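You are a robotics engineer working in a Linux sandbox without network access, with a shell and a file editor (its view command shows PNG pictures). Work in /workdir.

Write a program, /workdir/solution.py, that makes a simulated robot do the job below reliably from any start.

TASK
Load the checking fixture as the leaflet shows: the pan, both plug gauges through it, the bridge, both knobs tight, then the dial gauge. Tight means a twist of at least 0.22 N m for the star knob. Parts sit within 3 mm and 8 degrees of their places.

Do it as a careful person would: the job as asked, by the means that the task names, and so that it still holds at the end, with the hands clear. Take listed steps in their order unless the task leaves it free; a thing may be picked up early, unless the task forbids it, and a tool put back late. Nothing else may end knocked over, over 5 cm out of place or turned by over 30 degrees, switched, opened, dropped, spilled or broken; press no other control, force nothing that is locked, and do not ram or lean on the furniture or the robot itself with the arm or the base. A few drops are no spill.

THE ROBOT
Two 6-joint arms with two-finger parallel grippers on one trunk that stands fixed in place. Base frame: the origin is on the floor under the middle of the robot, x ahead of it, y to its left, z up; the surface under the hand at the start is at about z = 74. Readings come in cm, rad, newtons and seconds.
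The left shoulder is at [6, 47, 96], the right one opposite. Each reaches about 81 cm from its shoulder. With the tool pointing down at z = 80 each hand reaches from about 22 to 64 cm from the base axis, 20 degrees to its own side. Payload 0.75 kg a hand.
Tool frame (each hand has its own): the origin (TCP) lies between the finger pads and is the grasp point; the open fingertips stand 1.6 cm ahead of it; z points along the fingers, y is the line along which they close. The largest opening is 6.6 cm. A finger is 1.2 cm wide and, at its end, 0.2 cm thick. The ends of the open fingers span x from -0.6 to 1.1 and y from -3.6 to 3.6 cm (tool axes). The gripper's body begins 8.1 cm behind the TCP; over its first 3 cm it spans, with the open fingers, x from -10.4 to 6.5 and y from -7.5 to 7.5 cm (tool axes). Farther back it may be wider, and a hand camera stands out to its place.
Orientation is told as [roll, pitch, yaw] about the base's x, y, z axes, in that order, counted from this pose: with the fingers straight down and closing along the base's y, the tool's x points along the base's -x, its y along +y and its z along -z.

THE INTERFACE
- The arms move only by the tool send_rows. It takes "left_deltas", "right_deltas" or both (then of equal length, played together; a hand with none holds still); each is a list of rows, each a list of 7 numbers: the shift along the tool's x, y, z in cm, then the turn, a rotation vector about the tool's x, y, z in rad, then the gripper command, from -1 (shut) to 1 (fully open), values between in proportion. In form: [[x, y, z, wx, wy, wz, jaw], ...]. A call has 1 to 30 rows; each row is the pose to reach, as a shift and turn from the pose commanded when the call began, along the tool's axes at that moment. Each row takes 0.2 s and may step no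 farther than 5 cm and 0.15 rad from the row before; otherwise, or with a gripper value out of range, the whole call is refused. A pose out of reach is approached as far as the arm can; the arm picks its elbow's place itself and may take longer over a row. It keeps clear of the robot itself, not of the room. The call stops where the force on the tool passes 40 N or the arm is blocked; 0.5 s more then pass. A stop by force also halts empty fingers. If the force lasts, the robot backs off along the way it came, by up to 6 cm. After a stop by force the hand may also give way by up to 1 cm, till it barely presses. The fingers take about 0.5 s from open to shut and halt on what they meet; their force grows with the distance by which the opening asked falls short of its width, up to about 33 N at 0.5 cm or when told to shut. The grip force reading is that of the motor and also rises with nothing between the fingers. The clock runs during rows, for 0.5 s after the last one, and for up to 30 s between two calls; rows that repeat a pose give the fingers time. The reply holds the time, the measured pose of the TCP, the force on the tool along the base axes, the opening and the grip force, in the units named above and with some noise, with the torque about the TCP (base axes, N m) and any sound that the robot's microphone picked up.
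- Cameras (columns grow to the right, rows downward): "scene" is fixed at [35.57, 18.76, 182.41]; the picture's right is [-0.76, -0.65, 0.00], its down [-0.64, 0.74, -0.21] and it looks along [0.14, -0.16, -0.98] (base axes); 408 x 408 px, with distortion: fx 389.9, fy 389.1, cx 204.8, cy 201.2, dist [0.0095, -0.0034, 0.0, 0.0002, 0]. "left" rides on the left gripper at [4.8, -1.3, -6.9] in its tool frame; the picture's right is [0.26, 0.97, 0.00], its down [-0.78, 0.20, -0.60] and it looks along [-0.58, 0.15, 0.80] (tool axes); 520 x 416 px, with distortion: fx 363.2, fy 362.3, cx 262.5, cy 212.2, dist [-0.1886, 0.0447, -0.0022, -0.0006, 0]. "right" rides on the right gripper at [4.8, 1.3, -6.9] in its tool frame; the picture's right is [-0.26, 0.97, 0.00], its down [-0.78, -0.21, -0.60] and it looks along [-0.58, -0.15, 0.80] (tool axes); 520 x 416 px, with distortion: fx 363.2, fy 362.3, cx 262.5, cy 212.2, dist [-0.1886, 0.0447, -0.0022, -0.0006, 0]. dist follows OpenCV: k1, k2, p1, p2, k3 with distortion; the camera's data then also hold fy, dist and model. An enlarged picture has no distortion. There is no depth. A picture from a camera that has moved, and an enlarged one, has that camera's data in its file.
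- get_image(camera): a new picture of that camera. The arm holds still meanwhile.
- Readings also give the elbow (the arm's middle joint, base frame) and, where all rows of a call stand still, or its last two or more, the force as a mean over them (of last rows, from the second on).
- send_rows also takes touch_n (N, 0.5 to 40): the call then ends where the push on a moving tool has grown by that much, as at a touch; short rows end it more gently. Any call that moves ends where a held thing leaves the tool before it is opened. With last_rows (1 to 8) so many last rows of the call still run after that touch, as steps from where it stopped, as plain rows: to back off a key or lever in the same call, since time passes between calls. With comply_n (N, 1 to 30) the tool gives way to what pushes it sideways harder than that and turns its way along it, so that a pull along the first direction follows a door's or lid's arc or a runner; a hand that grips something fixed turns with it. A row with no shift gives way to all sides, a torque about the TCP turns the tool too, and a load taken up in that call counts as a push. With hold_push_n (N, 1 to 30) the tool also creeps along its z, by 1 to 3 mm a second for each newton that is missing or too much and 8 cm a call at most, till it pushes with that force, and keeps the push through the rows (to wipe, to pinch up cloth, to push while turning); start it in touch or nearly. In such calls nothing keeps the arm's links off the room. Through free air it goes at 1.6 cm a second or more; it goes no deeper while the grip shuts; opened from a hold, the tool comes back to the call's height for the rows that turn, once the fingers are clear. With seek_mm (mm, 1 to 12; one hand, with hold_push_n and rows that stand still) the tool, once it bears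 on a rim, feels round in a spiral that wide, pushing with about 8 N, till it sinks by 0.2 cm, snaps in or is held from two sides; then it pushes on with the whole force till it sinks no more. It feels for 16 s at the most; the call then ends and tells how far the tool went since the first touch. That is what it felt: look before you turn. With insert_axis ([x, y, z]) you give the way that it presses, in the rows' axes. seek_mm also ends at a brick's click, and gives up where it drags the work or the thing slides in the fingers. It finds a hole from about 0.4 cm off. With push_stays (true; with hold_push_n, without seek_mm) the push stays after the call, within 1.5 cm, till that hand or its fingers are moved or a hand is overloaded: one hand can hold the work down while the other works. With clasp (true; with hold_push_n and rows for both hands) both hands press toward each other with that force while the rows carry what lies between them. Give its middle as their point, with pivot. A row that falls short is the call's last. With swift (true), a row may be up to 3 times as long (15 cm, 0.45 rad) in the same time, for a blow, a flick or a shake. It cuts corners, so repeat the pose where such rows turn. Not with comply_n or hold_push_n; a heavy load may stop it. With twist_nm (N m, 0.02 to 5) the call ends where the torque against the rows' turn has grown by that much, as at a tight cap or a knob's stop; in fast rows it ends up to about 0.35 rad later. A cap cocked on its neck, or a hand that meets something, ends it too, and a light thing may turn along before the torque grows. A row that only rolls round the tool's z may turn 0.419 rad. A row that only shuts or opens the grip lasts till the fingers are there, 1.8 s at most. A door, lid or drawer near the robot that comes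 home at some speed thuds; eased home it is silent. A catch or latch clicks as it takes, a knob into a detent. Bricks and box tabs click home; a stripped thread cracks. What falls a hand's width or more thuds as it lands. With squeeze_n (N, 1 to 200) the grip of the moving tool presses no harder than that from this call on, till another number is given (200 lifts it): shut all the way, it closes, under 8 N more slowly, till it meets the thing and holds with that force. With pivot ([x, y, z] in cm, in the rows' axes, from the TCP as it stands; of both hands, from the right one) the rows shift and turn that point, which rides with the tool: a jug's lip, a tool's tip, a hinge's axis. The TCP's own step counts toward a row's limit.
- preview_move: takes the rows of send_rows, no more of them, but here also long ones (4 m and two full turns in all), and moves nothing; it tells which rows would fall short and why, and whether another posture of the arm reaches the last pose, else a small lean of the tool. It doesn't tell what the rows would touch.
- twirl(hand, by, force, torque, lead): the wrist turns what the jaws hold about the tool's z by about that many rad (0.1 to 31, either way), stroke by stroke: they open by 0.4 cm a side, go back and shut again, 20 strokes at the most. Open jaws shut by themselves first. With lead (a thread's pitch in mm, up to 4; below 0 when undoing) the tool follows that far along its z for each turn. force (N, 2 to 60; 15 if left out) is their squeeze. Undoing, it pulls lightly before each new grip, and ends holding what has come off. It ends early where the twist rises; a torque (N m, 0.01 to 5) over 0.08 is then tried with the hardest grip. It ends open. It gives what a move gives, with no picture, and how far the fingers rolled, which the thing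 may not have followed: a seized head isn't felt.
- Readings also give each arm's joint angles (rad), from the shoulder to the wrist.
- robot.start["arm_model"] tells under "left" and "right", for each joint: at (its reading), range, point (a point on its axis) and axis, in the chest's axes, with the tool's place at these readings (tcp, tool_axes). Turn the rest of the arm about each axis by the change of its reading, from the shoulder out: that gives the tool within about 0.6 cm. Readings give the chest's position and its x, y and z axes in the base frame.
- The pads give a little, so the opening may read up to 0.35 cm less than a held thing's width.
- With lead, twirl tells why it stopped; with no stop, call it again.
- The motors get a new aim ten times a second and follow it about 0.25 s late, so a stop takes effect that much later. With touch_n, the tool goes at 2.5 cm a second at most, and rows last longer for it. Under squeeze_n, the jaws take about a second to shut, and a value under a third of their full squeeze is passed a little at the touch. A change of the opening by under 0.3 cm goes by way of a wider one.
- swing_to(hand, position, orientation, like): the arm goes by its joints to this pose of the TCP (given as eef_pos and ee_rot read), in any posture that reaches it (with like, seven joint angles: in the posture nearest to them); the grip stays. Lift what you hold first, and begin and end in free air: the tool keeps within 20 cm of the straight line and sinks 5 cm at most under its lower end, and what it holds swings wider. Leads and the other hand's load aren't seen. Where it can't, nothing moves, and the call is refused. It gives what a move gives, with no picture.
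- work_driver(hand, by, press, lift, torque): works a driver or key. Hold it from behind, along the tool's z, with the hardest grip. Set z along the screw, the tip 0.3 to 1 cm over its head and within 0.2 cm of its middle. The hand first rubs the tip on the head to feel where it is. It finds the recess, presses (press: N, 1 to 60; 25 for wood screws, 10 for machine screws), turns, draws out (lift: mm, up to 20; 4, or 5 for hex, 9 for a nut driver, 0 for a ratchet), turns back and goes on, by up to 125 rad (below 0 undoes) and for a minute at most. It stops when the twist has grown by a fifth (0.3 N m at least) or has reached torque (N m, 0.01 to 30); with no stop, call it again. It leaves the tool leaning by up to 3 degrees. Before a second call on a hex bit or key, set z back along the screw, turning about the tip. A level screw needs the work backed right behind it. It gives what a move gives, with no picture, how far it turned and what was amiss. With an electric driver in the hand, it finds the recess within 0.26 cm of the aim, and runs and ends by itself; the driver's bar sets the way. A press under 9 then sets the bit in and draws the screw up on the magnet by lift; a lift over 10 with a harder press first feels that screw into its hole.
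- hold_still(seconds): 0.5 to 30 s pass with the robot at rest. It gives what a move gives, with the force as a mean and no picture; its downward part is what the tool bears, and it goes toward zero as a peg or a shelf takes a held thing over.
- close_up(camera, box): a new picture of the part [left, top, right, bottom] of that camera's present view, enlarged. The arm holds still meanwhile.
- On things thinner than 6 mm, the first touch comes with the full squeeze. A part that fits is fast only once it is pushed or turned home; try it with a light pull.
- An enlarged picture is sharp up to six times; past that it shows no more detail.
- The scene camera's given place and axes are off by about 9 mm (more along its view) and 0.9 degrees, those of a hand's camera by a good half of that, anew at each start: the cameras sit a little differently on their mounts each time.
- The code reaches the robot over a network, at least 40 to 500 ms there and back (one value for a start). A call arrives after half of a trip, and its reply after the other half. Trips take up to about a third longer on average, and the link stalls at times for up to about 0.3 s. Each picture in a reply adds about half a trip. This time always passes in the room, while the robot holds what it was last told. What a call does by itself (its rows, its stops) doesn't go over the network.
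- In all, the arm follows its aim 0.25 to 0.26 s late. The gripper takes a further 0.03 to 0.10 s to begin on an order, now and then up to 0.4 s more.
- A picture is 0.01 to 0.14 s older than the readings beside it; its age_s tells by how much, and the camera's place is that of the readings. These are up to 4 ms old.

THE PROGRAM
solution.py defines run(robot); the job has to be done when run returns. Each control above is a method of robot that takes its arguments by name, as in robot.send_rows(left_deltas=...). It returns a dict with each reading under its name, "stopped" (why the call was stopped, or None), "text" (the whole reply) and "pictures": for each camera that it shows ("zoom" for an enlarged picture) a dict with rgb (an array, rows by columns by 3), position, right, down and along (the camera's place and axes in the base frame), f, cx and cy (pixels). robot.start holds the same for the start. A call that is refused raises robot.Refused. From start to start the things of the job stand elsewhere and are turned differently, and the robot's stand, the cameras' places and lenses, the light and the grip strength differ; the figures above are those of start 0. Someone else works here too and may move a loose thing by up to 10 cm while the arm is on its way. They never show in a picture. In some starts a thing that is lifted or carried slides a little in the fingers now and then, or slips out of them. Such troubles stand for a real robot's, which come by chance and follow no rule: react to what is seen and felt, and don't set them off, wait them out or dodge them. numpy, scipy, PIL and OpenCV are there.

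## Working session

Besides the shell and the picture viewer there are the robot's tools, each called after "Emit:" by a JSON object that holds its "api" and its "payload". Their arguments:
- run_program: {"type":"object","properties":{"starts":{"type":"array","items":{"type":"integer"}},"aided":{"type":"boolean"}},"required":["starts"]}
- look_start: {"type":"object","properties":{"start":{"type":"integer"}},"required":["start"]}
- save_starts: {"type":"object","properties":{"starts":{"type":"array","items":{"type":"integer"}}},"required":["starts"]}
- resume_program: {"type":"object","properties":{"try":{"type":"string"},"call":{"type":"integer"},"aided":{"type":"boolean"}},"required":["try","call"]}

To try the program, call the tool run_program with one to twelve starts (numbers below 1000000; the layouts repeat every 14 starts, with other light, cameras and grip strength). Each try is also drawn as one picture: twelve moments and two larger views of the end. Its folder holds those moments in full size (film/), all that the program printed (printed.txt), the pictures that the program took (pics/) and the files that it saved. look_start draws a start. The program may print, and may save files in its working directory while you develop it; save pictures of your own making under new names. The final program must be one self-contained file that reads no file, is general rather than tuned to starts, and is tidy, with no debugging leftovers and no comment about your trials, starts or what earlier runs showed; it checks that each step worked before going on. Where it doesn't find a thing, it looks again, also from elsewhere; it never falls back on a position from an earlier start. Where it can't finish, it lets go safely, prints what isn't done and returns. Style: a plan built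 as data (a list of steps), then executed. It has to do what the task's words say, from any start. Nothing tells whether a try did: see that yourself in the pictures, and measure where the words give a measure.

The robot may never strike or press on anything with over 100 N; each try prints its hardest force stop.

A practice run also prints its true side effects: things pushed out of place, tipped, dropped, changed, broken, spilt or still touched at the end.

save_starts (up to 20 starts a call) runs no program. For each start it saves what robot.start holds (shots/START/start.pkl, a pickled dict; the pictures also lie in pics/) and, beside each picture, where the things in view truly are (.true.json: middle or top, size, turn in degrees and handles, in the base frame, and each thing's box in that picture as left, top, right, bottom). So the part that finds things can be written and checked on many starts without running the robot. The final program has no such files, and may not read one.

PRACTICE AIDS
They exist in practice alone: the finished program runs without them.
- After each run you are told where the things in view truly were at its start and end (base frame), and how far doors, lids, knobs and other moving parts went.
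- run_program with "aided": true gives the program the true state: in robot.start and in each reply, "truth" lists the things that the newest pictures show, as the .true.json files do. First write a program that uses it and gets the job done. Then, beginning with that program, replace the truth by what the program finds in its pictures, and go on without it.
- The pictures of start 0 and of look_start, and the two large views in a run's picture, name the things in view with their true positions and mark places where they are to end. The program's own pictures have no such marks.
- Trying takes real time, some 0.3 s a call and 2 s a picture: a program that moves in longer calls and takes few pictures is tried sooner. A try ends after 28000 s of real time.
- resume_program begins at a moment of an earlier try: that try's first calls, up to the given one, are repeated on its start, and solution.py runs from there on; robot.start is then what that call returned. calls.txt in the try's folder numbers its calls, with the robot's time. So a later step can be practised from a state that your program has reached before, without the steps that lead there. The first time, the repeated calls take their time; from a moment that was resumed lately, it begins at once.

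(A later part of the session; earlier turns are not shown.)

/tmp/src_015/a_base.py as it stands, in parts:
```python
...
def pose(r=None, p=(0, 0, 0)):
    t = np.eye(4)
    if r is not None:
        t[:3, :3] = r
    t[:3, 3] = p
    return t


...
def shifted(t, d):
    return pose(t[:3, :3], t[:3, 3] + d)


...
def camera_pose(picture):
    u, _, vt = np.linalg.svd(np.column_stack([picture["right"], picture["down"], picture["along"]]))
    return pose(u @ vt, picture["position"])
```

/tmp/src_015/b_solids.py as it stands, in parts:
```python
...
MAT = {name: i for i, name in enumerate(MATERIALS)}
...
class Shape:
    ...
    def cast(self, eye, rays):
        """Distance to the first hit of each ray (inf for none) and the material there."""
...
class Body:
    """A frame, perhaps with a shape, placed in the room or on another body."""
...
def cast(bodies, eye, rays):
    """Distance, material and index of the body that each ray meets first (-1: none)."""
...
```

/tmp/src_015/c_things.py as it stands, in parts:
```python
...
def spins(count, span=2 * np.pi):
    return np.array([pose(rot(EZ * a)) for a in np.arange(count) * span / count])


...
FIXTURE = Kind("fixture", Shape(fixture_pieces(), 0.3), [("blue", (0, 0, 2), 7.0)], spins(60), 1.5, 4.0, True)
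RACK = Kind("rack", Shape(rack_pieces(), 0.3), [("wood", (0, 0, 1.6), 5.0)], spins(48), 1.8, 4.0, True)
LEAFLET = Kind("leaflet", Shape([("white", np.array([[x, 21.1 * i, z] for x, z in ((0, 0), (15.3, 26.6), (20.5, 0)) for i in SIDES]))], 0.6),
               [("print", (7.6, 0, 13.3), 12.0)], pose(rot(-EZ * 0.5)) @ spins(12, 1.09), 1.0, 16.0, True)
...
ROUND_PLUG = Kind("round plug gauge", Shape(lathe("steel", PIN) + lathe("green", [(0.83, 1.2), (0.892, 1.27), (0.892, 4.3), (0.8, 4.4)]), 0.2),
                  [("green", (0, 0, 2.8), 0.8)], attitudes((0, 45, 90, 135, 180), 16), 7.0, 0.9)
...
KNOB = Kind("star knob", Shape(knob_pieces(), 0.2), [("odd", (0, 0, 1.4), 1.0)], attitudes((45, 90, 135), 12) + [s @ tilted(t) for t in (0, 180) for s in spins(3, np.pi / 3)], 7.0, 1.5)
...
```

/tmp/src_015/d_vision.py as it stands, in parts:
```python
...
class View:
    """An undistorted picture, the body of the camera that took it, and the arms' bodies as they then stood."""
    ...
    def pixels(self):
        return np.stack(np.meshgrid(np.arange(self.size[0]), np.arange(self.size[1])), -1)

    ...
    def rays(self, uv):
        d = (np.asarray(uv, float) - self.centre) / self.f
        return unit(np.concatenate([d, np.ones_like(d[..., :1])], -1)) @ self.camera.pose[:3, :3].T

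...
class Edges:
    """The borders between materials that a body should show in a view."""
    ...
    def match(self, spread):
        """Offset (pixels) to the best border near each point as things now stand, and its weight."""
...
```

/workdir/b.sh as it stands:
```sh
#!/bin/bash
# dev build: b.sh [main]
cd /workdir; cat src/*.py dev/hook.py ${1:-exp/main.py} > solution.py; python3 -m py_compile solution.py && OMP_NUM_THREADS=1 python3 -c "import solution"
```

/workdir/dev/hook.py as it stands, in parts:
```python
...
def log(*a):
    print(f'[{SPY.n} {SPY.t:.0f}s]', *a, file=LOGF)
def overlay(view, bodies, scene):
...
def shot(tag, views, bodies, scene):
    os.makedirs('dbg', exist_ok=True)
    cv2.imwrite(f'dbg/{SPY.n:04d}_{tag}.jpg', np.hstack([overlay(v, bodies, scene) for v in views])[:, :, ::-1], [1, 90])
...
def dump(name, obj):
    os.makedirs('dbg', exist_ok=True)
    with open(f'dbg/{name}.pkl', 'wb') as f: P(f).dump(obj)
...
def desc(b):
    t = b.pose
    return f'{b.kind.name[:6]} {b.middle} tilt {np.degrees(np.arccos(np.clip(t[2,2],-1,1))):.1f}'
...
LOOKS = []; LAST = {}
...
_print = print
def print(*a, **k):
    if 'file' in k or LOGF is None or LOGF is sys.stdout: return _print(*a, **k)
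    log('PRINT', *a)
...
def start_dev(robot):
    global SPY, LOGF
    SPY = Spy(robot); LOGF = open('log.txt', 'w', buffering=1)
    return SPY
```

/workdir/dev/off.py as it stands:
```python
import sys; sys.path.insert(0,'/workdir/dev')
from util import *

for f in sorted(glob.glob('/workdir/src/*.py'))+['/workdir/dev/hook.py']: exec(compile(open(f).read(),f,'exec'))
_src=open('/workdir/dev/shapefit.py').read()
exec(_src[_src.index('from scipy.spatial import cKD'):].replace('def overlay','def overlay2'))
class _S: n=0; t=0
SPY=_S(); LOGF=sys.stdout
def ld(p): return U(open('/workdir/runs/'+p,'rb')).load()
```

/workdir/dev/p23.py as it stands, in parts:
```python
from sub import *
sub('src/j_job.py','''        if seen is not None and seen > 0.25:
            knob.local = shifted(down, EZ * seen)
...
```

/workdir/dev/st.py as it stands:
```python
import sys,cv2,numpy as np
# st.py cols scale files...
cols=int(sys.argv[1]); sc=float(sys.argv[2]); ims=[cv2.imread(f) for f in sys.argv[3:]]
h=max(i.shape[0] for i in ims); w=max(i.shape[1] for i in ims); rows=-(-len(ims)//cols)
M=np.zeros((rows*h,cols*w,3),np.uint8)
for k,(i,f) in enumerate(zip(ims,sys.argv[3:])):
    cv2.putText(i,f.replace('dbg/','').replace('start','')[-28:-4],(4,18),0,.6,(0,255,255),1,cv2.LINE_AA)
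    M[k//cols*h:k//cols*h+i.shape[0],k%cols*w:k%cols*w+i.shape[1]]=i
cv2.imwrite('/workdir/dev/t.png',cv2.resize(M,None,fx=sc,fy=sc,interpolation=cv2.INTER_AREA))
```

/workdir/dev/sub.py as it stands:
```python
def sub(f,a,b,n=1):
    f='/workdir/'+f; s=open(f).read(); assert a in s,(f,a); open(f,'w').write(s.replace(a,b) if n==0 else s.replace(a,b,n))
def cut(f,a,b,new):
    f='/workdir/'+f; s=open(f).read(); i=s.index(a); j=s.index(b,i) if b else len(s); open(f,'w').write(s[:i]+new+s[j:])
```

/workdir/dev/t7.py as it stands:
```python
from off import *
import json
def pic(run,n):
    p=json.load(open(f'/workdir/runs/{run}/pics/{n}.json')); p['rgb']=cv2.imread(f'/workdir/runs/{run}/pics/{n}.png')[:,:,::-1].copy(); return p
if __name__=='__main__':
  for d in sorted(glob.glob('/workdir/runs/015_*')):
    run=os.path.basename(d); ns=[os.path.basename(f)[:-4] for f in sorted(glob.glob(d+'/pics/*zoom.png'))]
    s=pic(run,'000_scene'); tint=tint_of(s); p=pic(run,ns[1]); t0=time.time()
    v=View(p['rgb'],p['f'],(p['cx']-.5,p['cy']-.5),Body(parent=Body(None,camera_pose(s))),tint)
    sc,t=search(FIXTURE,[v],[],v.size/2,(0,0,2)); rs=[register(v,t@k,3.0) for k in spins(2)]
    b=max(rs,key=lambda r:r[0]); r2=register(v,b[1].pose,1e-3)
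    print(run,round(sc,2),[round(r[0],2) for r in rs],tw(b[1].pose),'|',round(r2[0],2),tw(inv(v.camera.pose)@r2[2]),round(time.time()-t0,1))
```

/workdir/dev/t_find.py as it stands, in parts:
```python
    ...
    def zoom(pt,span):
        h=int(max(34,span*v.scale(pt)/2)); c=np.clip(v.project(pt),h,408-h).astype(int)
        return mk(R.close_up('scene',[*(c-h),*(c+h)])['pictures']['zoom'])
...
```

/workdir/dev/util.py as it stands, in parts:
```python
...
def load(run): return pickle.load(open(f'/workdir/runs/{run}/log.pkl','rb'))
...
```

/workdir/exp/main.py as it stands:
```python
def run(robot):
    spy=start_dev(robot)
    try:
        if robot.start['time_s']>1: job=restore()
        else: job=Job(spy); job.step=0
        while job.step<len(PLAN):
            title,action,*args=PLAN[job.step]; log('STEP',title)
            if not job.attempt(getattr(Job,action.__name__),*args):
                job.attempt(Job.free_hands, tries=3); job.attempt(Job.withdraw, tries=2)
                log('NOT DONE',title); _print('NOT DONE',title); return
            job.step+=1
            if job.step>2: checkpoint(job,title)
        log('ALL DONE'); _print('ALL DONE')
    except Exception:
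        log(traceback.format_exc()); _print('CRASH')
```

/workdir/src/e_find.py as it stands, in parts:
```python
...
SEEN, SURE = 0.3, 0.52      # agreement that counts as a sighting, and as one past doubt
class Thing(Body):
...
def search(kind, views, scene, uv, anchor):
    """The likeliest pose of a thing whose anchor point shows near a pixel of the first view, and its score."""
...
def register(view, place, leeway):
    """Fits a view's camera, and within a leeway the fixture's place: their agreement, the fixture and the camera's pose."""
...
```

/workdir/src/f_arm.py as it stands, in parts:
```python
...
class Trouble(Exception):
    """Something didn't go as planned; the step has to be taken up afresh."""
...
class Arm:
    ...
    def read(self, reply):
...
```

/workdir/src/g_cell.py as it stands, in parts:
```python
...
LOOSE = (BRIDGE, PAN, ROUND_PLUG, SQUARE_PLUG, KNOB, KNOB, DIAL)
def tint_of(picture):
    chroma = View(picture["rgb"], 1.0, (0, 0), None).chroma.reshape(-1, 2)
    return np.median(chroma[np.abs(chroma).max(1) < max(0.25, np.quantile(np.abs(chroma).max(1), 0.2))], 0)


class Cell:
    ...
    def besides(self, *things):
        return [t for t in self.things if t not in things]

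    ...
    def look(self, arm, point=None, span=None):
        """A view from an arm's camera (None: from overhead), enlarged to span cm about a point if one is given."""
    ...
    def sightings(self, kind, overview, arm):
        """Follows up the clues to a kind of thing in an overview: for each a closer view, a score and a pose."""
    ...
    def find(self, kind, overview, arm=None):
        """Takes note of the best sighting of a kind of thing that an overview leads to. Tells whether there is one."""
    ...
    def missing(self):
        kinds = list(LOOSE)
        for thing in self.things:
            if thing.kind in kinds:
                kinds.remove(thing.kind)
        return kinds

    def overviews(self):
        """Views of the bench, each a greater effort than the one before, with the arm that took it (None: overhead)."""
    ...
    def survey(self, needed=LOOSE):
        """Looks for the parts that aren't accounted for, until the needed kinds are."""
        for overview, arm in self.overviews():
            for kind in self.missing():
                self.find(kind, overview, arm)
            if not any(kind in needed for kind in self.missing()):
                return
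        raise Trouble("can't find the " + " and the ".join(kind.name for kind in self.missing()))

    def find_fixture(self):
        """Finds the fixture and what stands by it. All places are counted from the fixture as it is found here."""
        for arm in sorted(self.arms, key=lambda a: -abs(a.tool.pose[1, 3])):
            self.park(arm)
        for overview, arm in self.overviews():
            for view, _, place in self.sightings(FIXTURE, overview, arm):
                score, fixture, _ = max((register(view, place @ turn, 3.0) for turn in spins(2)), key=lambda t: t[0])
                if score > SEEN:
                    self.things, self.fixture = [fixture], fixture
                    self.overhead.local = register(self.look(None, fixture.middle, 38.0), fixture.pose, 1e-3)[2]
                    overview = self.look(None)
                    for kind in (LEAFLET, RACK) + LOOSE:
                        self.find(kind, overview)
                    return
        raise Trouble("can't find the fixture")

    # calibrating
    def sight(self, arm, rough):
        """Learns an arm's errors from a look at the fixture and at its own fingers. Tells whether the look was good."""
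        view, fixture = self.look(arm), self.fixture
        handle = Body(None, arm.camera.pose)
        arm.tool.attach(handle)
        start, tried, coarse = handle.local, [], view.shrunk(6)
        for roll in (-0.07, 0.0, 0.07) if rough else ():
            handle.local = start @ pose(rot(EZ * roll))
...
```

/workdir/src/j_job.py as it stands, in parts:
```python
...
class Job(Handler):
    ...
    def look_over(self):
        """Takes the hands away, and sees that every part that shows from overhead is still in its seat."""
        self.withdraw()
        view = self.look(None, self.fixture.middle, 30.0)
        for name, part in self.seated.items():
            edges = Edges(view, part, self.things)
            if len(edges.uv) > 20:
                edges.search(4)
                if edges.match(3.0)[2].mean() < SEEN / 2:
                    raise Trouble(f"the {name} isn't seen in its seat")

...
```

```bash
cd /workdir && PYTHONPATH=dev python3 - <<'E'
from sub import *
F='src/g_cell.py'
cut(F,"        for overview, arm in self.overviews():\n            for view, _, place","    # calibrating",'''        for overview, arm in self.overviews():
            fits = [register(view, place @ turn, 3.0) for view, _, place in self.sightings(FIXTURE, overview, arm) for turn in spins(2)]
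            score, fixture, _ = max(fits, key=lambda t: t[0], default=(0.0, None, None))
            if score > SEEN:
                break
        else:
            raise Trouble("can't find the fixture")
        self.things, self.fixture = [fixture], fixture
        self.overhead.local = register(self.look(None, fixture.middle, 38.0), fixture.pose, 1e-3)[2]
        overview = self.look(None)
        for kind in (LEAFLET, RACK) + LOOSE:
            self.find(kind, overview)

''')
E
cat > dev/t9.py <<'E'
from t7 import *
for d in sorted(glob.glob('/workdir/runs/015_*')):
    run=os.path.basename(d)
    if 'STEP check the loaded' not in open(d+'/log.txt').read(): continue
    cks=sorted(glob.glob(d+'/dbg/ck_*.pkl')); c=ld(run+'/dbg/'+os.path.basename(cks[-1]))[0]
    ns=sorted([os.path.basename(f)[:-4] for f in glob.glob(d+'/pics/*zoom.png')],key=lambda s:int(s.split('_')[0])); p=pic(run,ns[-1])
    v=View(p['rgb'],p['f'],(p['cx']-.5,p['cy']-.5),Body(parent=c.overhead),c.lenses['scene']['tint'])
    out=[]
    for n,part in c.seated.items():
        e=Edges(v,part,c.things); s=s2=0
        if len(e.uv): e.search(4); s=e.match(3.0)[2].mean()
        tw_=Thing(part.kind,shifted(part.pose,(0.7,0.7,0))); e2=Edges(v,tw_,c.besides(part))
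        if len(e2.uv): e2.search(4); s2=e2.match(3.0)[2].mean()
        out.append(f'{n[:7]} {len(e.uv)}:{s:.2f}/{s2:.2f}')
    print(run,*out)
E
cd dev && OMP_NUM_THREADS=1 python3 t9.py; cat ../exp/*.py | grep -n "truth" | head; ls ../exp
```

```text
015_start2 pan 253:0.44/0.14 round p 16:0.79/0.09 square  10:0.89/0.04 bridge 78:0.19/0.04 left kn 61:0.49/0.04 right k 71:0.53/0.05 dial 111:0.72/0.13
015_start21 pan 267:0.62/0.17 round p 19:0.85/0.24 square  15:0.88/0.03 bridge 86:0.34/0.05 left kn 70:0.60/0.14 right k 65:0.50/0.07 dial 99:0.72/0.14
015_start31 pan 240:0.61/0.14 round p 17:0.90/0.10 square  19:0.82/0.08 bridge 84:0.26/0.04 left kn 63:0.36/0.07 right k 70:0.60/0.09 dial 104:0.70/0.13
015_start33 pan 272:0.55/0.13 round p 17:0.84/0.08 square  25:0.81/0.07 bridge 89:0.29/0.02 left kn 68:0.33/0.09 right k 68:0.43/0.08 dial 100:0.77/0.08
015_start34 pan 242:0.60/0.13 round p 19:0.87/0.12 square  15:0.85/0.04 bridge 88:0.39/0.04 left kn 70:0.57/0.08 right k 70:0.61/0.06 dial 98:0.73/0.11
015_start36 pan 238:0.58/0.09 round p 18:0.85/0.11 square  15:0.77/0.06 bridge 88:0.36/0.07 left kn 73:0.48/0.07 right k 73:0.45/0.07 dial 94:0.65/0.10
015_start38 pan 260:0.64/0.15 round p 20:0.86/0.10 square  19:0.69/0.11 bridge 92:0.31/0.04 left kn 73:0.46/0.09 right k 71:0.49/0.07 dial 92:0.70/0.10
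015_start42 pan 249:0.51/0.11 round p 13:0.86/0.09 square  22:0.90/0.12 bridge 76:0.22/0.02 left kn 66:0.38/0.09 right k 66:0.47/0.11 dial 127:0.78/0.09
015_start5 pan 261:0.59/0.17 round p 15:0.87/0.09 square  19:0.69/0.06 bridge 88:0.24/0.02 left kn 68:0.31/0.05 right k 68:0.40/0.06 dial 101:0.66/0.09
10:        for th in r['truth']:
28:        r=D.call('get_image',camera='scene'); truth=r['truth']
32:        for th in truth:
47:            for th in truth:
263:            log('truth',truth(k.name))
267:            v=c.look(w,apply(F,(0,-STUD_Y,8.6)),7.0); shot(tag,[v],[],c.things); log(tag,truth('knob'),'pad',apply(inv(F)@arm.tool.pose,PAD),'lean',np.degrees(angle(arm.tool.pose[:3,2],-EZ)),arm.torque,arm.width)
e1.py
e2.py
e3.py
e4.py
e5.py
lib0.py
m1.py
m2.py
m3.py
m4.py
main.py
```

```bash
cd /workdir && python3 dev/st.py 2 2.0 runs/015_start5/dbg/*over.jpg runs/015_start34/dbg/*over.jpg
```

```text
(no output)
```

View /workdir/dev/t.png

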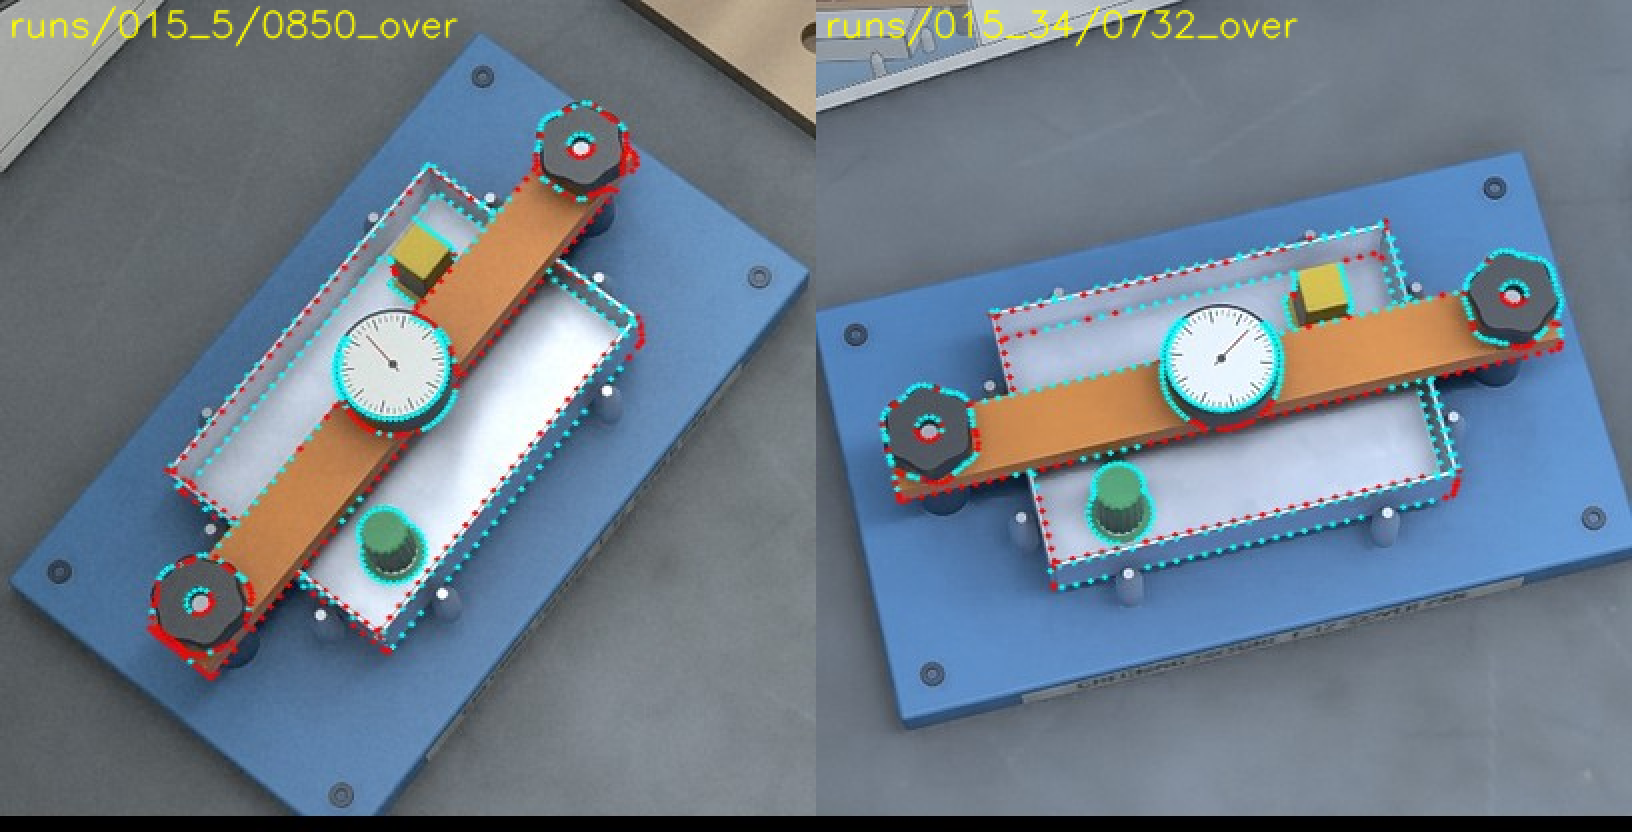

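```bash
cd /workdir && cat > dev/t9.py <<'E'
from t7 import *
for d in sorted(glob.glob('/workdir/runs/01[345]_*')):
    run=os.path.basename(d)
    if not os.path.exists(d+'/log.txt') or 'CHECKPOINT stand the dial' not in open(d+'/log.txt').read(): continue
    cks=sorted(glob.glob(d+'/dbg/ck_*.pkl'))
    try: c=ld(run+'/dbg/'+os.path.basename(cks[-1]))[0]
    except Exception as e: continue
    ns=sorted([os.path.basename(f)[:-4] for f in glob.glob(d+'/pics/*zoom.png')],key=lambda s:int(s.split('_')[0])); p=pic(run,ns[-1])
    v=View(p['rgb'],p['f'],(p['cx']-.5,p['cy']-.5),Body(parent=c.overhead),c.lenses['scene']['tint'])
    out=[]
    uv=v.pixels(); m=cast(c.things,v.eye,v.rays(uv).reshape(-1,3))[1].reshape(uv.shape[:2])
    for k in ('blue','orange','green','yellow'):
        mm=ndimage.minimum_filter(m==MAT[k],7); ch=np.median(v.chroma[mm],0); out.append(f'{k[0]}{ch}')
    for n,part in c.seated.items():
        e=Edges(v,part,c.things,3.0); s=s2=0
        if len(e.uv): e.search(4); s=e.match(3.0)[2].mean()
        tw_=Thing(part.kind,shifted(part.pose,(0.7,0.7,0))); e2=Edges(v,tw_,c.besides(part),3.0)
        if len(e2.uv): e2.search(4); s2=e2.match(3.0)[2].mean()
        out.append(f'{n[:3]} {len(e.uv)}:{s:.2f}/{s2:.2f}'.replace('0.','.'))
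    print(run,*out)
E
cd dev && OMP_NUM_THREADS=1 python3 t9.py 2>&1 | grep -v Warn
```

```text
013_start3 b[-0.35  0.3 ] o[ 0.55 -0.62] g[-0.57 -0.39] y[ 0.2  -1.01] pan 255:.62/.14 rou 18:.88/.09 squ 25:.81/.07 bri 85:.31/.07 lef 68:.57/.05 rig 69:.47/.16 dia 58:.62/.14
014_start13 b[-0.34  0.3 ] o[ 0.56 -0.62] g[-0.51 -0.33] y[ 0.21 -0.98] pan 253:.65/.16 rou 20:.86/.13 squ 16:.74/.04 bri 90:.38/.06 lef 68:.48/.09 rig 70:.44/.07 dia 58:.64/.12
014_start14 b[-0.35  0.29] o[ 0.53 -0.63] g[-0.57 -0.4 ] y[ 0.2  -0.95] pan 256:.66/.21 rou 17:.82/.06 squ 26:.79/.10 bri 105:.32/.04 lef 66:.54/.12 rig 70:.47/.14 dia 58:.75/.15
014_start25 b[-0.34  0.29] o[ 0.55 -0.6 ] g[-0.57 -0.4 ] y[ 0.2  -0.99] pan 255:.66/.19 rou 17:.91/.11 squ 18:.78/.06 bri 87:.41/.04 lef 62:.53/.12 rig 68:.38/.08 dia 56:.45/.12
014_start9 b[-0.3   0.27] o[ 0.52 -0.53] g[-0.52 -0.37] y[ 0.2  -0.91] pan 243:.68/.19 rou 15:.90/.11 squ 22:.90/.04 bri 83:.35/.04 lef 68:.55/.11 rig 65:.49/.10 dia 58:.65/.12
015_start2 b[-0.35  0.28] o[ 0.52 -0.62] g[-0.57 -0.39] y[ 0.21 -0.97] pan 249:.58/.17 rou 16:.85/.11 squ 10:.91/.06 bri 75:.26/.04 lef 59:.53/.06 rig 70:.52/.08 dia 57:.64/.14
015_start21 b[-0.38  0.31] o[ 0.56 -0.66] g[-0.55 -0.35] y[ 0.2  -1.06] pan 240:.68/.22 rou 19:.90/.26 squ 15:.90/.03 bri 84:.47/.07 lef 68:.57/.14 rig 64:.48/.08 dia 58:.67/.14
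015_start31 b[-0.35  0.3 ] o[ 0.55 -0.61] g[-0.58 -0.4 ] y[ 0.2  -0.99] pan 239:.66/.16 rou 17:.94/.12 squ 19:.88/.07 bri 83:.42/.05 lef 63:.41/.10 rig 65:.59/.12 dia 56:.66/.14
015_start33 b[-0.35  0.3 ] o[ 0.55 -0.66] g[-0.5  -0.33] y[ 0.21 -0.97] pan 261:.61/.21 rou 17:.84/.09 squ 24:.88/.08 bri 85:.37/.02 lef 65:.36/.12 rig 66:.38/.09 dia 57:.80/.13
015_start34 b[-0.38  0.3 ] o[ 0.58 -0.72] g[-0.55 -0.37] y[ 0.22 -1.11] pan 242:.65/.15 rou 19:.92/.15 squ 15:.89/.05 bri 87:.53/.05 lef 70:.58/.09 rig 65:.61/.08 dia 56:.65/.15
015_start36 b[-0.38  0.31] o[ 0.59 -0.74] g[-0.55 -0.37] y[ 0.22 -1.13] pan 238:.65/.10 rou 18:.86/.14 squ 15:.86/.08 bri 84:.48/.08 lef 73:.49/.09 rig 65:.45/.09 dia 56:.58/.17
015_start38 b[-0.35  0.3 ] o[ 0.55 -0.62] g[-0.52 -0.32] y[ 0.2  -0.94] pan 248:.70/.20 rou 20:.93/.12 squ 17:.72/.08 bri 92:.42/.05 lef 72:.48/.12 rig 71:.45/.09 dia 59:.67/.14
015_start42 b[-0.35  0.28] o[ 0.53 -0.59] g[-0.57 -0.39] y[ 0.21 -0.93] pan 245:.58/.16 rou 13:.87/.12 squ 22:.93/.13 bri 73:.35/.02 lef 64:.40/.12 rig 66:.49/.14 dia 55:.76/.12
015_start5 b[-0.33  0.29] o[ 0.54 -0.59] g[-0.53 -0.36] y[ 0.2  -0.94] pan 235:.66/.20 rou 15:.87/.12 squ 18:.80/.07 bri 79:.40/.02 lef 60:.37/.08 rig 68:.37/.09 dia 56:.63/.12
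```

```bash
cd /workdir && PYTHONPATH=dev python3 - <<'E'
from sub import *
F='src/j_job.py'
sub(F,"edges = Edges(view, part, self.things)","edges = Edges(view, part, self.things, 3.0)")
sub(F,"len(edges.uv) > 20","len(edges.uv) > 12")
sub(F,"mean() < SEEN / 2","mean() < SEEN - 0.1")
E
cat > exp/percept.py <<'E'
def run(robot):
    spy=start_dev(robot)
    try:
        job=Job(spy); job.find_fixture()
        tr=spy.get_image(camera='scene')['truth']
        fx=[t for t in tr if 'fixture' in t['name']][0]
        d=job.fixture.pose[:3,3]-fx['centre']; d[2]=0
        out=[f"fix{d[:2]}"]
        for th in job.things:
            if th.kind in LOOSE:
                c=[t for t in tr if th.kind.name.split()[0] in t['name'] or th.kind is KNOB and 'knob' in t['name']]
                e=min([np.linalg.norm((th.middle-d-t['centre'])[:2]) for t in c],default=99)
                if e>1.2: out.append(f'OFF {desc(th)} {e:.1f}')
        out+=['MISSING '+k.name+str([t['centre'] for t in tr if k.name.split()[0] in t['name']]) for k in job.missing()+[k for k in (RACK,LEAFLET) if not any(t.kind is k for t in job.things)]]
        shot('all',[job.look(None)],job.things,job.things); dump('job',(job,LOOKS,tr))
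        _print(*out)
    except Exception:
        log(traceback.format_exc()); _print('CRASH')
E
./b.sh exp/percept.py; python3 -c "
import json,glob
print([t['name'] for t in json.load(open(glob.glob('shots/0/pics/*scene.true.json')[0]))])" 2>&1 | cut -c1-400
```

```text
Traceback (most recent call last):
  File "<string>", line 3, in <module>
    print([t['name'] for t in json.load(open(glob.glob('shots/0/pics/*scene.true.json')[0]))])
           ~^^^^^^^^
TypeError: string indices must be integers, not 'str'
```

Emit:
{"api": "run_program", "payload": {"starts": [29,40,33,100,101,102,103,104,105,106,107,108], "aided": true}}

```text
start 29: the program ran to its end; ended at 32 s after 27 calls; force stops 0; side effects: none; picture: runs/016_start29/film.png
truly, at the start (base frame, cm): cover pan middle [45.4, 20.8, 75.4], turned -18.0 degrees; round plug gauge middle [40.7, 4.5, 76.2], turned -67.0 degrees; square plug gauge middle [55.7, -16.0, 76.2], turned 92.0 degrees; clamp bridge middle [55.2, 34.4, 74.6], turned -162.0 degrees; dial gauge middle [43.9, -18.1, 75.3], turned -105.0 degrees; star knob middle [43.1, -29.1, 75.0], turned 146.0 degrees; star knob middle [52.5, -27.4, 76.6], turned -158.0 degrees
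truly, at the end (base frame, cm): cover pan middle [45.4, 20.8, 75.4], turned -18.0 degrees; round plug gauge middle [40.7, 4.5, 76.2], turned -67.0 degrees; square plug gauge middle [55.7, -16.0, 76.2], turned 92.0 degrees; clamp bridge middle [55.2, 34.4, 74.6], turned -162.0 degrees; dial gauge middle [43.9, -18.1, 75.3], turned -105.0 degrees; star knob middle [43.1, -29.1, 75.0], turned 146.0 degrees; star knob middle [52.5, -27.4, 76.6], turned -158.0 degrees
CRASH

start 40: the program ran to its end; ended at 27 s after 20 calls; force stops 0; side effects: none; picture: runs/016_start40/film.png
truly, at the start (base frame, cm): cover pan middle [40.8, 25.6, 75.4], turned -45.0 degrees; round plug gauge middle [38.9, -0.7, 76.2], turned 74.0 degrees; square plug gauge middle [41.9, -31.8, 76.2], turned -96.0 degrees; clamp bridge middle [55.6, 32.7, 74.6], turned -101.0 degrees; dial gauge middle [61.2, -9.6, 76.3], turned -92.0 degrees; star knob middle [58.7, -44.5, 75.0], turned -127.0 degrees; star knob middle [41.6, -13.0, 75.0], turned 124.0 degrees
truly, at the end (base frame, cm): cover pan middle [40.8, 25.6, 75.4], turned -45.0 degrees; round plug gauge middle [38.9, -0.7, 76.2], turned 74.0 degrees; square plug gauge middle [41.9, -31.8, 76.2], turned -96.0 degrees; clamp bridge middle [55.6, 32.7, 74.6], turned -101.0 degrees; dial gauge middle [61.2, -9.6, 76.3], turned -92.0 degrees; star knob middle [58.7, -44.5, 75.0], turned -127.0 degrees; star knob middle [41.6, -13.0, 75.0], turned 124.0 degrees
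CRASH

start 33: the program ran to its end; ended at 38 s after 39 calls; force stops 0; side effects: none; picture: runs/016_start33/film.png
truly, at the start (base frame, cm): cover pan middle [47.9, 23.6, 75.4], turned 60.0 degrees; round plug gauge middle [62.6, -32.8, 74.9], turned 95.0 degrees; square plug gauge middle [67.2, -25.0, 76.2], turned -20.0 degrees; clamp bridge middle [64.6, 9.3, 74.6], turned 84.0 degrees; dial gauge middle [39.5, -23.7, 75.3], turned 134.0 degrees; star knob middle [53.1, -34.0, 76.6], turned 133.0 degrees; star knob middle [47.2, -45.4, 75.2], turned -7.0 degrees
truly, at the end (base frame, cm): cover pan middle [47.9, 23.6, 75.4], turned 60.0 degrees; round plug gauge middle [62.6, -32.8, 74.9], turned 95.0 degrees; square plug gauge middle [67.2, -25.0, 76.2], turned -20.0 degrees; clamp bridge middle [64.6, 9.3, 74.6], turned 84.0 degrees; dial gauge middle [39.5, -23.7, 75.3], turned 134.0 degrees; star knob middle [53.1, -34.0, 76.6], turned 133.0 degrees; star knob middle [47.2, -45.4, 75.2], turned -7.0 degrees
CRASH

start 100: the program ran to its end; ended at 23 s after 21 calls; force stops 0; side effects: none; picture: runs/016_start100/film.png
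truly, at the start (base frame, cm): cover pan middle [36.1, 15.0, 75.4], turned 77.0 degrees; round plug gauge middle [43.2, -28.3, 76.2], turned -104.0 degrees; square plug gauge middle [38.9, -34.8, 76.2], turned -29.0 degrees; clamp bridge middle [61.0, 29.8, 74.6], turned 7.0 degrees; dial gauge middle [56.0, -24.8, 76.1], turned -41.0 degrees; star knob middle [51.2, -33.7, 76.6], turned 4.0 degrees; star knob middle [61.4, -41.7, 75.6], turned 94.0 degrees
truly, at the end (base frame, cm): cover pan middle [36.1, 15.0, 75.4], turned 77.0 degrees; round plug gauge middle [43.2, -28.3, 76.2], turned -104.0 degrees; square plug gauge middle [38.9, -34.8, 76.2], turned -29.0 degrees; clamp bridge middle [61.0, 29.8, 74.6], turned 7.0 degrees; dial gauge middle [56.0, -24.8, 76.1], turned -41.0 degrees; star knob middle [51.2, -33.7, 76.6], turned 4.0 degrees; star knob middle [61.4, -41.7, 75.6], turned 94.0 degrees
CRASH

start 101: the program ran to its end; ended at 26 s after 23 calls; force stops 0; side effects: none; picture: runs/016_start101/film.png
truly, at the start (base frame, cm): cover pan middle [37.3, 26.8, 75.4], turned 137.0 degrees; round plug gauge middle [63.1, -28.0, 76.2], turned 139.0 degrees; square plug gauge middle [34.5, -34.6, 76.2], turned -139.0 degrees; clamp bridge middle [45.7, 13.8, 74.6], turned -177.0 degrees; dial gauge middle [45.3, -20.9, 76.3], turned -162.0 degrees; star knob middle [63.0, -43.5, 75.0], turned 54.0 degrees; star knob middle [50.4, -35.4, 76.6], turned 90.0 degrees
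truly, at the end (base frame, cm): cover pan middle [37.3, 26.8, 75.4], turned 137.0 degrees; round plug gauge middle [63.1, -28.0, 76.2], turned 139.0 degrees; square plug gauge middle [34.5, -34.6, 76.2], turned -139.0 degrees; clamp bridge middle [45.7, 13.8, 74.6], turned -177.0 degrees; dial gauge middle [45.3, -20.9, 76.3], turned -162.0 degrees; star knob middle [63.0, -43.5, 75.0], turned 54.0 degrees; star knob middle [50.4, -35.4, 76.6], turned 90.0 degrees
CRASH

start 102: the program ran to its end; ended at 26 s after 20 calls; force stops 0; side effects: none; picture: runs/016_start102/film.png
truly, at the start (base frame, cm): cover pan middle [43.9, 24.3, 75.4], turned 67.0 degrees; round plug gauge middle [36.4, 3.1, 76.2], turned -119.0 degrees; square plug gauge middle [44.7, -30.1, 76.2], turned -124.0 degrees; clamp bridge middle [57.9, 28.8, 74.6], turned -84.0 degrees; dial gauge middle [42.1, -14.8, 75.3], turned -35.0 degrees; star knob middle [61.7, -0.4, 75.2], turned -82.0 degrees; star knob middle [62.0, -33.0, 75.0], turned -145.0 degrees
truly, at the end (base frame, cm): cover pan middle [43.9, 24.3, 75.4], turned 67.0 degrees; round plug gauge middle [36.4, 3.1, 76.2], turned -119.0 degrees; square plug gauge middle [44.7, -30.1, 76.2], turned -124.0 degrees; clamp bridge middle [57.9, 28.8, 74.6], turned -84.0 degrees; dial gauge middle [42.1, -14.8, 75.3], turned -35.0 degrees; star knob middle [61.7, -0.4, 75.2], turned -82.0 degrees; star knob middle [62.0, -33.0, 75.0], turned -145.0 degrees
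CRASH

start 103: the program ran to its end; ended at 25 s after 25 calls; force stops 0; side effects: none; picture: runs/016_start103/film.png
truly, at the start (base frame, cm): cover pan middle [47.9, 23.6, 75.4], turned 60.0 degrees; round plug gauge middle [62.6, -32.8, 74.9], turned 95.0 degrees; square plug gauge middle [67.2, -25.0, 76.2], turned -20.0 degrees; clamp bridge middle [64.6, 9.3, 74.6], turned 84.0 degrees; dial gauge middle [39.5, -23.7, 75.3], turned 134.0 degrees; star knob middle [53.1, -34.0, 76.6], turned 133.0 degrees; star knob middle [47.2, -45.4, 75.2], turned -7.0 degrees
truly, at the end (base frame, cm): cover pan middle [47.9, 23.6, 75.4], turned 60.0 degrees; round plug gauge middle [62.6, -32.8, 74.9], turned 95.0 degrees; square plug gauge middle [67.2, -25.0, 76.2], turned -20.0 degrees; clamp bridge middle [64.6, 9.3, 74.6], turned 84.0 degrees; dial gauge middle [39.5, -23.7, 75.3], turned 134.0 degrees; star knob middle [53.1, -34.0, 76.6], turned 133.0 degrees; star knob middle [47.2, -45.4, 75.2], turned -7.0 degrees
CRASH

start 104: the program ran to its end; ended at 22 s after 20 calls; force stops 0; side effects: none; picture: runs/016_start104/film.png
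truly, at the start (base frame, cm): cover pan middle [44.1, 24.8, 75.4], turned 85.0 degrees; round plug gauge middle [34.1, -26.4, 76.2], turned -8.0 degrees; square plug gauge middle [38.0, -13.9, 76.2], turned -46.0 degrees; clamp bridge middle [59.3, 33.7, 74.6], turned -105.0 degrees; dial gauge middle [59.4, -27.3, 76.1], turned 75.0 degrees; star knob middle [66.4, -32.3, 75.0], turned -87.0 degrees; star knob middle [68.2, -20.0, 75.0], turned -88.0 degrees
truly, at the end (base frame, cm): cover pan middle [44.1, 24.8, 75.4], turned 85.0 degrees; round plug gauge middle [34.1, -26.4, 76.2], turned -8.0 degrees; square plug gauge middle [38.0, -13.9, 76.2], turned -46.0 degrees; clamp bridge middle [59.3, 33.7, 74.6], turned -105.0 degrees; dial gauge middle [59.4, -27.3, 76.1], turned 75.0 degrees; star knob middle [66.4, -32.3, 75.0], turned -87.0 degrees; star knob middle [68.2, -20.0, 75.0], turned -88.0 degrees
CRASH

start 105: the program ran to its end; ended at 43 s after 37 calls; force stops 0; side effects: none; picture: runs/016_start105/film.png
truly, at the start (base frame, cm): 
truly, at the end (base frame, cm): 
CRASH

start 106: the program ran to its end; ended at 31 s after 19 calls; force stops 0; side effects: none; picture: runs/016_start106/film.png
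truly, at the start (base frame, cm): cover pan middle [44.3, 31.7, 75.4], turned 100.0 degrees; round plug gauge middle [47.3, -16.2, 76.2], turned -116.0 degrees; square plug gauge middle [64.2, -30.0, 76.2], turned 85.0 degrees; clamp bridge middle [63.7, 38.2, 74.6], turned -39.0 degrees; dial gauge middle [37.6, -31.2, 75.3], turned -171.0 degrees; star knob middle [62.3, -21.9, 75.0], turned -42.0 degrees; star knob middle [51.3, -32.1, 76.6], turned -155.0 degrees
truly, at the end (base frame, cm): cover pan middle [44.3, 31.7, 75.4], turned 100.0 degrees; round plug gauge middle [47.3, -16.2, 76.2], turned -116.0 degrees; square plug gauge middle [64.2, -30.0, 76.2], turned 85.0 degrees; clamp bridge middle [63.7, 38.2, 74.6], turned -39.0 degrees; dial gauge middle [37.6, -31.2, 75.3], turned -171.0 degrees; star knob middle [62.3, -21.9, 75.0], turned -42.0 degrees; star knob middle [51.3, -32.1, 76.6], turned -155.0 degrees
CRASH

start 107: the program ran to its end; ended at 20 s after 18 calls; force stops 0; side effects: none; picture: runs/016_start107/film.png
truly, at the start (base frame, cm): cover pan middle [42.8, 24.4, 75.4], turned 73.0 degrees; round plug gauge middle [35.7, 2.1, 76.2], turned -125.0 degrees; square plug gauge middle [65.8, -29.8, 76.2], turned 75.0 degrees; clamp bridge middle [61.9, 36.3, 74.6], turned -86.0 degrees; dial gauge middle [38.2, -6.9, 77.0], turned -109.0 degrees; star knob middle [64.5, 9.9, 75.0], turned -102.0 degrees; star knob middle [46.9, -40.4, 75.2], turned -73.0 degrees
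truly, at the end (base frame, cm): cover pan middle [42.8, 24.4, 75.4], turned 73.0 degrees; round plug gauge middle [35.7, 2.1, 76.2], turned -125.0 degrees; square plug gauge middle [65.8, -29.8, 76.2], turned 75.0 degrees; clamp bridge middle [61.9, 36.3, 74.6], turned -86.0 degrees; dial gauge middle [38.2, -6.9, 77.0], turned -109.0 degrees; star knob middle [64.5, 9.9, 75.0], turned -102.0 degrees; star knob middle [46.9, -40.4, 75.2], turned -73.0 degrees
CRASH

start 108: the program ran to its end; ended at 22 s after 21 calls; force stops 0; side effects: none; picture: runs/016_start108/film.png
truly, at the start (base frame, cm): cover pan middle [34.5, 30.0, 75.4], turned 57.0 degrees; round plug gauge middle [36.2, -27.9, 76.2], turned -164.0 degrees; square plug gauge middle [50.3, -18.4, 76.2], turned 149.0 degrees; clamp bridge middle [65.4, 28.5, 74.6], turned -35.0 degrees; dial gauge middle [64.8, -32.6, 75.3], turned -114.0 degrees; star knob middle [61.6, -18.7, 75.0], turned -6.0 degrees; star knob middle [39.7, -18.5, 75.0], turned 89.0 degrees
truly, at the end (base frame, cm): cover pan middle [34.5, 30.0, 75.4], turned 57.0 degrees; round plug gauge middle [36.2, -27.9, 76.2], turned -164.0 degrees; square plug gauge middle [50.3, -18.4, 76.2], turned 149.0 degrees; clamp bridge middle [65.4, 28.5, 74.6], turned -35.0 degrees; dial gauge middle [64.8, -32.6, 75.3], turned -114.0 degrees; star knob middle [61.6, -18.7, 75.0], turned -6.0 degrees; star knob middle [39.7, -18.5, 75.0], turned 89.0 degrees
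CRASH
```

```bash
cd /workdir && tail -4 runs/016_start29/log.txt; cat > dev/pe.py <<'E'
import glob,re,json,sys,numpy as np
np.set_printoptions(precision=1,suppress=True)
for d in sorted(glob.glob(f'/workdir/runs/{sys.argv[1]}_*')):
    n=int(d.split('start')[1]); tr={}
    for f in glob.glob(f'/workdir/shots/{n%14}/pics/*.true.json'):
        j=json.load(open(f)); 
        for t in j['things'] if 'things' in j else list(j.values())[0]: tr[tuple(t['centre'])]=t['name']
    L=open(d+'/log.txt').read().split('STEP calibrate')[0]; out=[]; ds=[]
    for name,rest in re.findall(r'find ([a-z ]+?) (NONE|\S.{0,5} \[[^\]]*\])',L):
        if rest=='NONE': out.append('NONE '+name); continue
        p=np.array(rest.split('[')[1][:-1].split(),float)
        c=[np.array(k) for k,v in tr.items() if name.split()[0] in v]
        if c: e=min((p-k for k in c),key=np.linalg.norm); ds.append((name,p,e))
    m=np.median([e for _,_,e in ds],0)
    print(n,n%14,m,*out,*[f'OFF {a} {p} {e-m}' for a,p,e in ds if np.linalg.norm(e-m)>1.0])
E
python3 dev/pe.py 016; cat > exp/percept.py <<'E'
def run(robot):
    spy=start_dev(robot)
    try:
        job=Job(spy); job.find_fixture()
        shot('all',[job.look(None)],job.things,job.things); dump('job',(job,LOOKS))
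    except Exception:
        log(traceback.format_exc()); _print('CRASH')
E
```

```text
    fx=[t for t in tr if 'fixture' in t['name']][0]
       ~~~~~~~~~~~~~~~~~~~~~~~~~~~~~~~~~~~~~~~~~^^^
IndexError: list index out of range

100 2 [-0.5 -0.1  0. ]
101 3 [0.2 1.2 0. ]
102 4 [-0.1 -0.2  0. ]
103 5 [1.  0.3 0. ]
104 6 [-0.1  1.2  0. ]
105 7 nan NONE round plug gauge NONE star knob
106 8 [-0.3 -0.1  0. ]
107 9 [-1.2  2.   0. ]
108 10 [0.2 0.8 0. ]
29 1 [-0.5 -0.1  0. ]
33 5 [-0.5  2.4  0. ]
40 12 [-1.2  0.1  0. ]
numpy/_core/fromnumeric.py:3860: RuntimeWarning: Mean of empty slice.
  return _methods._mean(a, axis=axis, dtype=dtype,
numpy/_core/_methods.py:144: RuntimeWarning: invalid value encountered in scalar divide
  ret = ret.dtype.type(ret / rcount)
```

```bash
cd /workdir && head -14 runs/016_start105/log.txt | cut -c1-120; head -14 runs/015_start21/log.txt | cut -c1-120; ls runs/016_start105/pics/*.png | xargs -n1 basename | tr '\n' ' '; f=$(ls runs/016_start105/pics/*zoom.png | head -1); python3 dev/st.py 2 1.8 runs/016_start105/pics/000_scene.png $f
```

```text
[9 12s] find leaflet leafle [82.77 -6.96 87.3 ] tilt 0.0
[10 12s] find rack rack [ 53.08 -29.78  76.8 ] tilt 0.0
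[11 12s] find bridge bridge [54.93 14.48 74.59] tilt 0.0
[16 12s] find pan pan [45.59 27.14 75.4 ] tilt 0.0
[17 12s] find round plug gauge NONE
[18 12s] find square plug gauge square [ 62.13 -16.2   76.2 ] tilt 0.1
[20 12s] find star knob star k [ 44.96 -17.48  75.01] tilt 1.5
[28 12s] find star knob NONE
[36 12s] find dial gauge dial g [ 42.3  -32.7   76.08] tilt 89.4
[37 12s] Traceback (most recent call last):
  File "solution.py", line 2314, in run
    fx=[t for t in tr if 'fixture' in t['name']][0]
       ~~~~~~~~~~~~~~~~~~~~~~~~~~~~~~~~~~~~~~~~~^^^
IndexError: list index out of range
[0 0s] STEP find the fixture
[6 12s] find fixture fixtur [54.64 -1.25 78.3 ] tilt 0.0
[9 12s] find leaflet leafle [85.55 -7.14 87.3 ] tilt 0.0
[10 12s] find rack rack [ 55.72 -29.77  76.8 ] tilt 0.0
[11 12s] find bridge bridge [57.9  14.46 74.59] tilt 0.0
[13 12s] find pan pan [48.6  27.16 75.4 ] tilt 0.0
[14 12s] find round plug gauge round  [41.84 -4.36 76.21] tilt 1.3
[15 12s] find square plug gauge square [ 64.88 -16.26  76.21] tilt 0.5
[17 12s] find star knob star k [ 47.7  -17.41  75.03] tilt 2.8
[25 12s] find star knob star k [ 43.13 -37.32  75.29] tilt 168.5
[33 12s] find dial gauge dial g [ 44.9  -32.58  76.07] tilt 88.9
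[33 12s] STEP calibrate the left arm
[56 87s] calibrated left base [ 1.91 -0.5  -0.02] [ 0.02  0.03 -0.45] off [-0.    0.12 -0.21 -1.97 -0.21  0.19] mount [-
[56 87s] STEP calibrate the right arm
000_left.png 000_right.png 000_scene.png 007_zoom.png 008_zoom.png 009_zoom.png 010_zoom.png 011_zoom.png 012_zoom.png 013_zoom.png 014_zoom.png 016_zoom.png 017_zoom.png 018_zoom.png 019_zoom.png 020_zoom.png 022_zoom.png 023_zoom.png 024_zoom.png 025_zoom.png 026_zoom.png 028_zoom.png 029_zoom.png 030_zoom.png 031_zoom.png 032_zoom.png 033_zoom.png 035_zoom.png 036_zoom.png 037_zoom.png 038_zoom.png 039_zoom.png 041_zoom.png 042_zoom.png 043_zoom.png 044_scene.png 
```

View /workdir/dev/t.png

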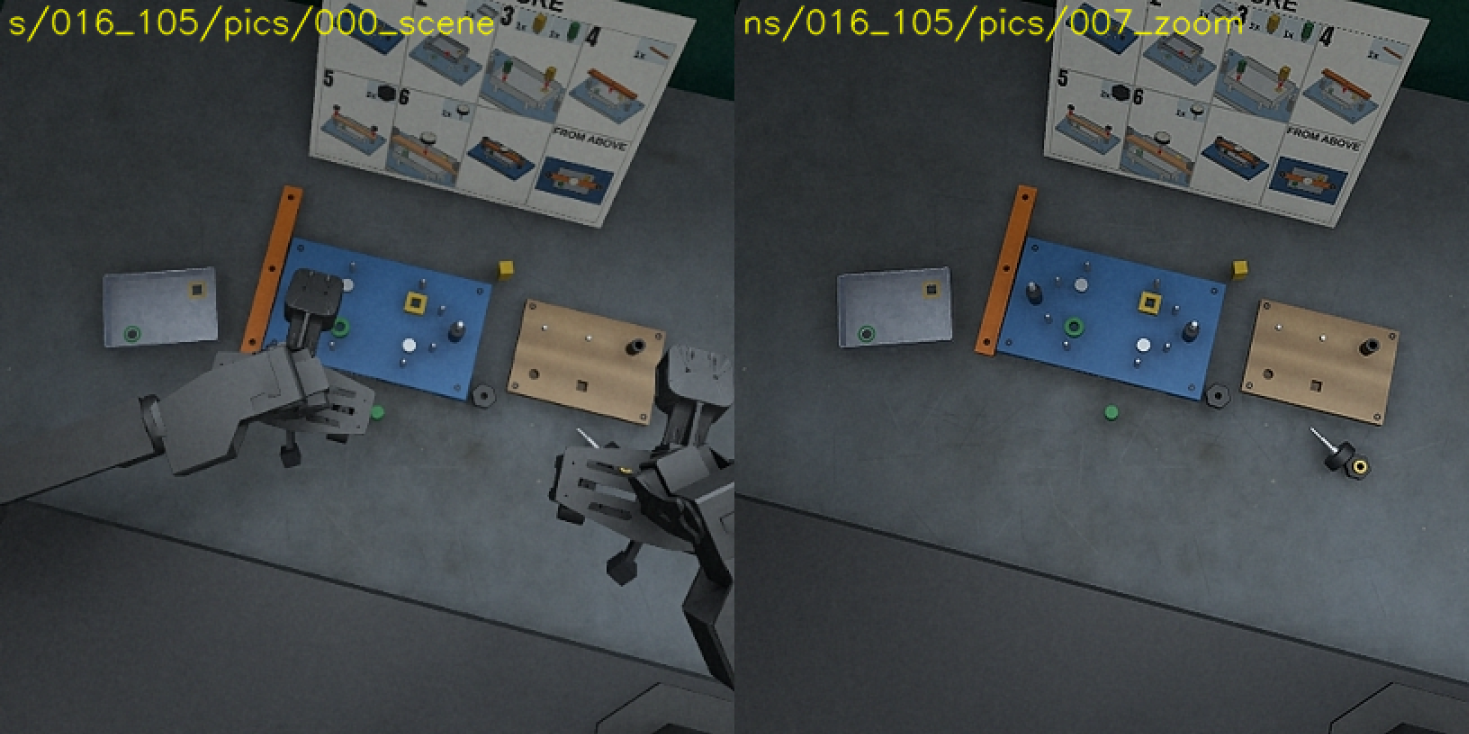

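```bash
cd /workdir/dev && cat > t9.py <<'E'
from t7 import *
run='016_start105'; d='/workdir/runs/'+run
ns=sorted([os.path.basename(f)[:-4] for f in glob.glob(d+'/pics/*zoom.png')])
s=pic(run,'000_scene'); tint=tint_of(s); ims=[]
def V(i):
    p=pic(run,ns[i-5]); return View(p['rgb'],p['f'],(p['cx']-.5,p['cy']-.5),Body(parent=Body(None,camera_pose(s))),tint)
for i,k in ((17,ROUND_PLUG),(21,KNOB),(22,KNOB)):
    v=V(i); sc,t=search(k,[v],[],v.size/2,k.cues[0][1]); th=Thing(k,t); print(sc,desc(th)); ims.append(overlay(v,[th],[]))
cv2.imwrite('t.png',np.hstack(ims)[:,:,::-1])
E
OMP_NUM_THREADS=1 python3 t9.py
```

```text
0.2885193452836299 round  [37.86 -4.44 76.21] tilt 1.1
0.2682825161238102 star k [ 40.24 -34.85  75.62] tilt 75.4
0.03515482104908221 star k [42.88 16.72 75.29] tilt 31.0
```

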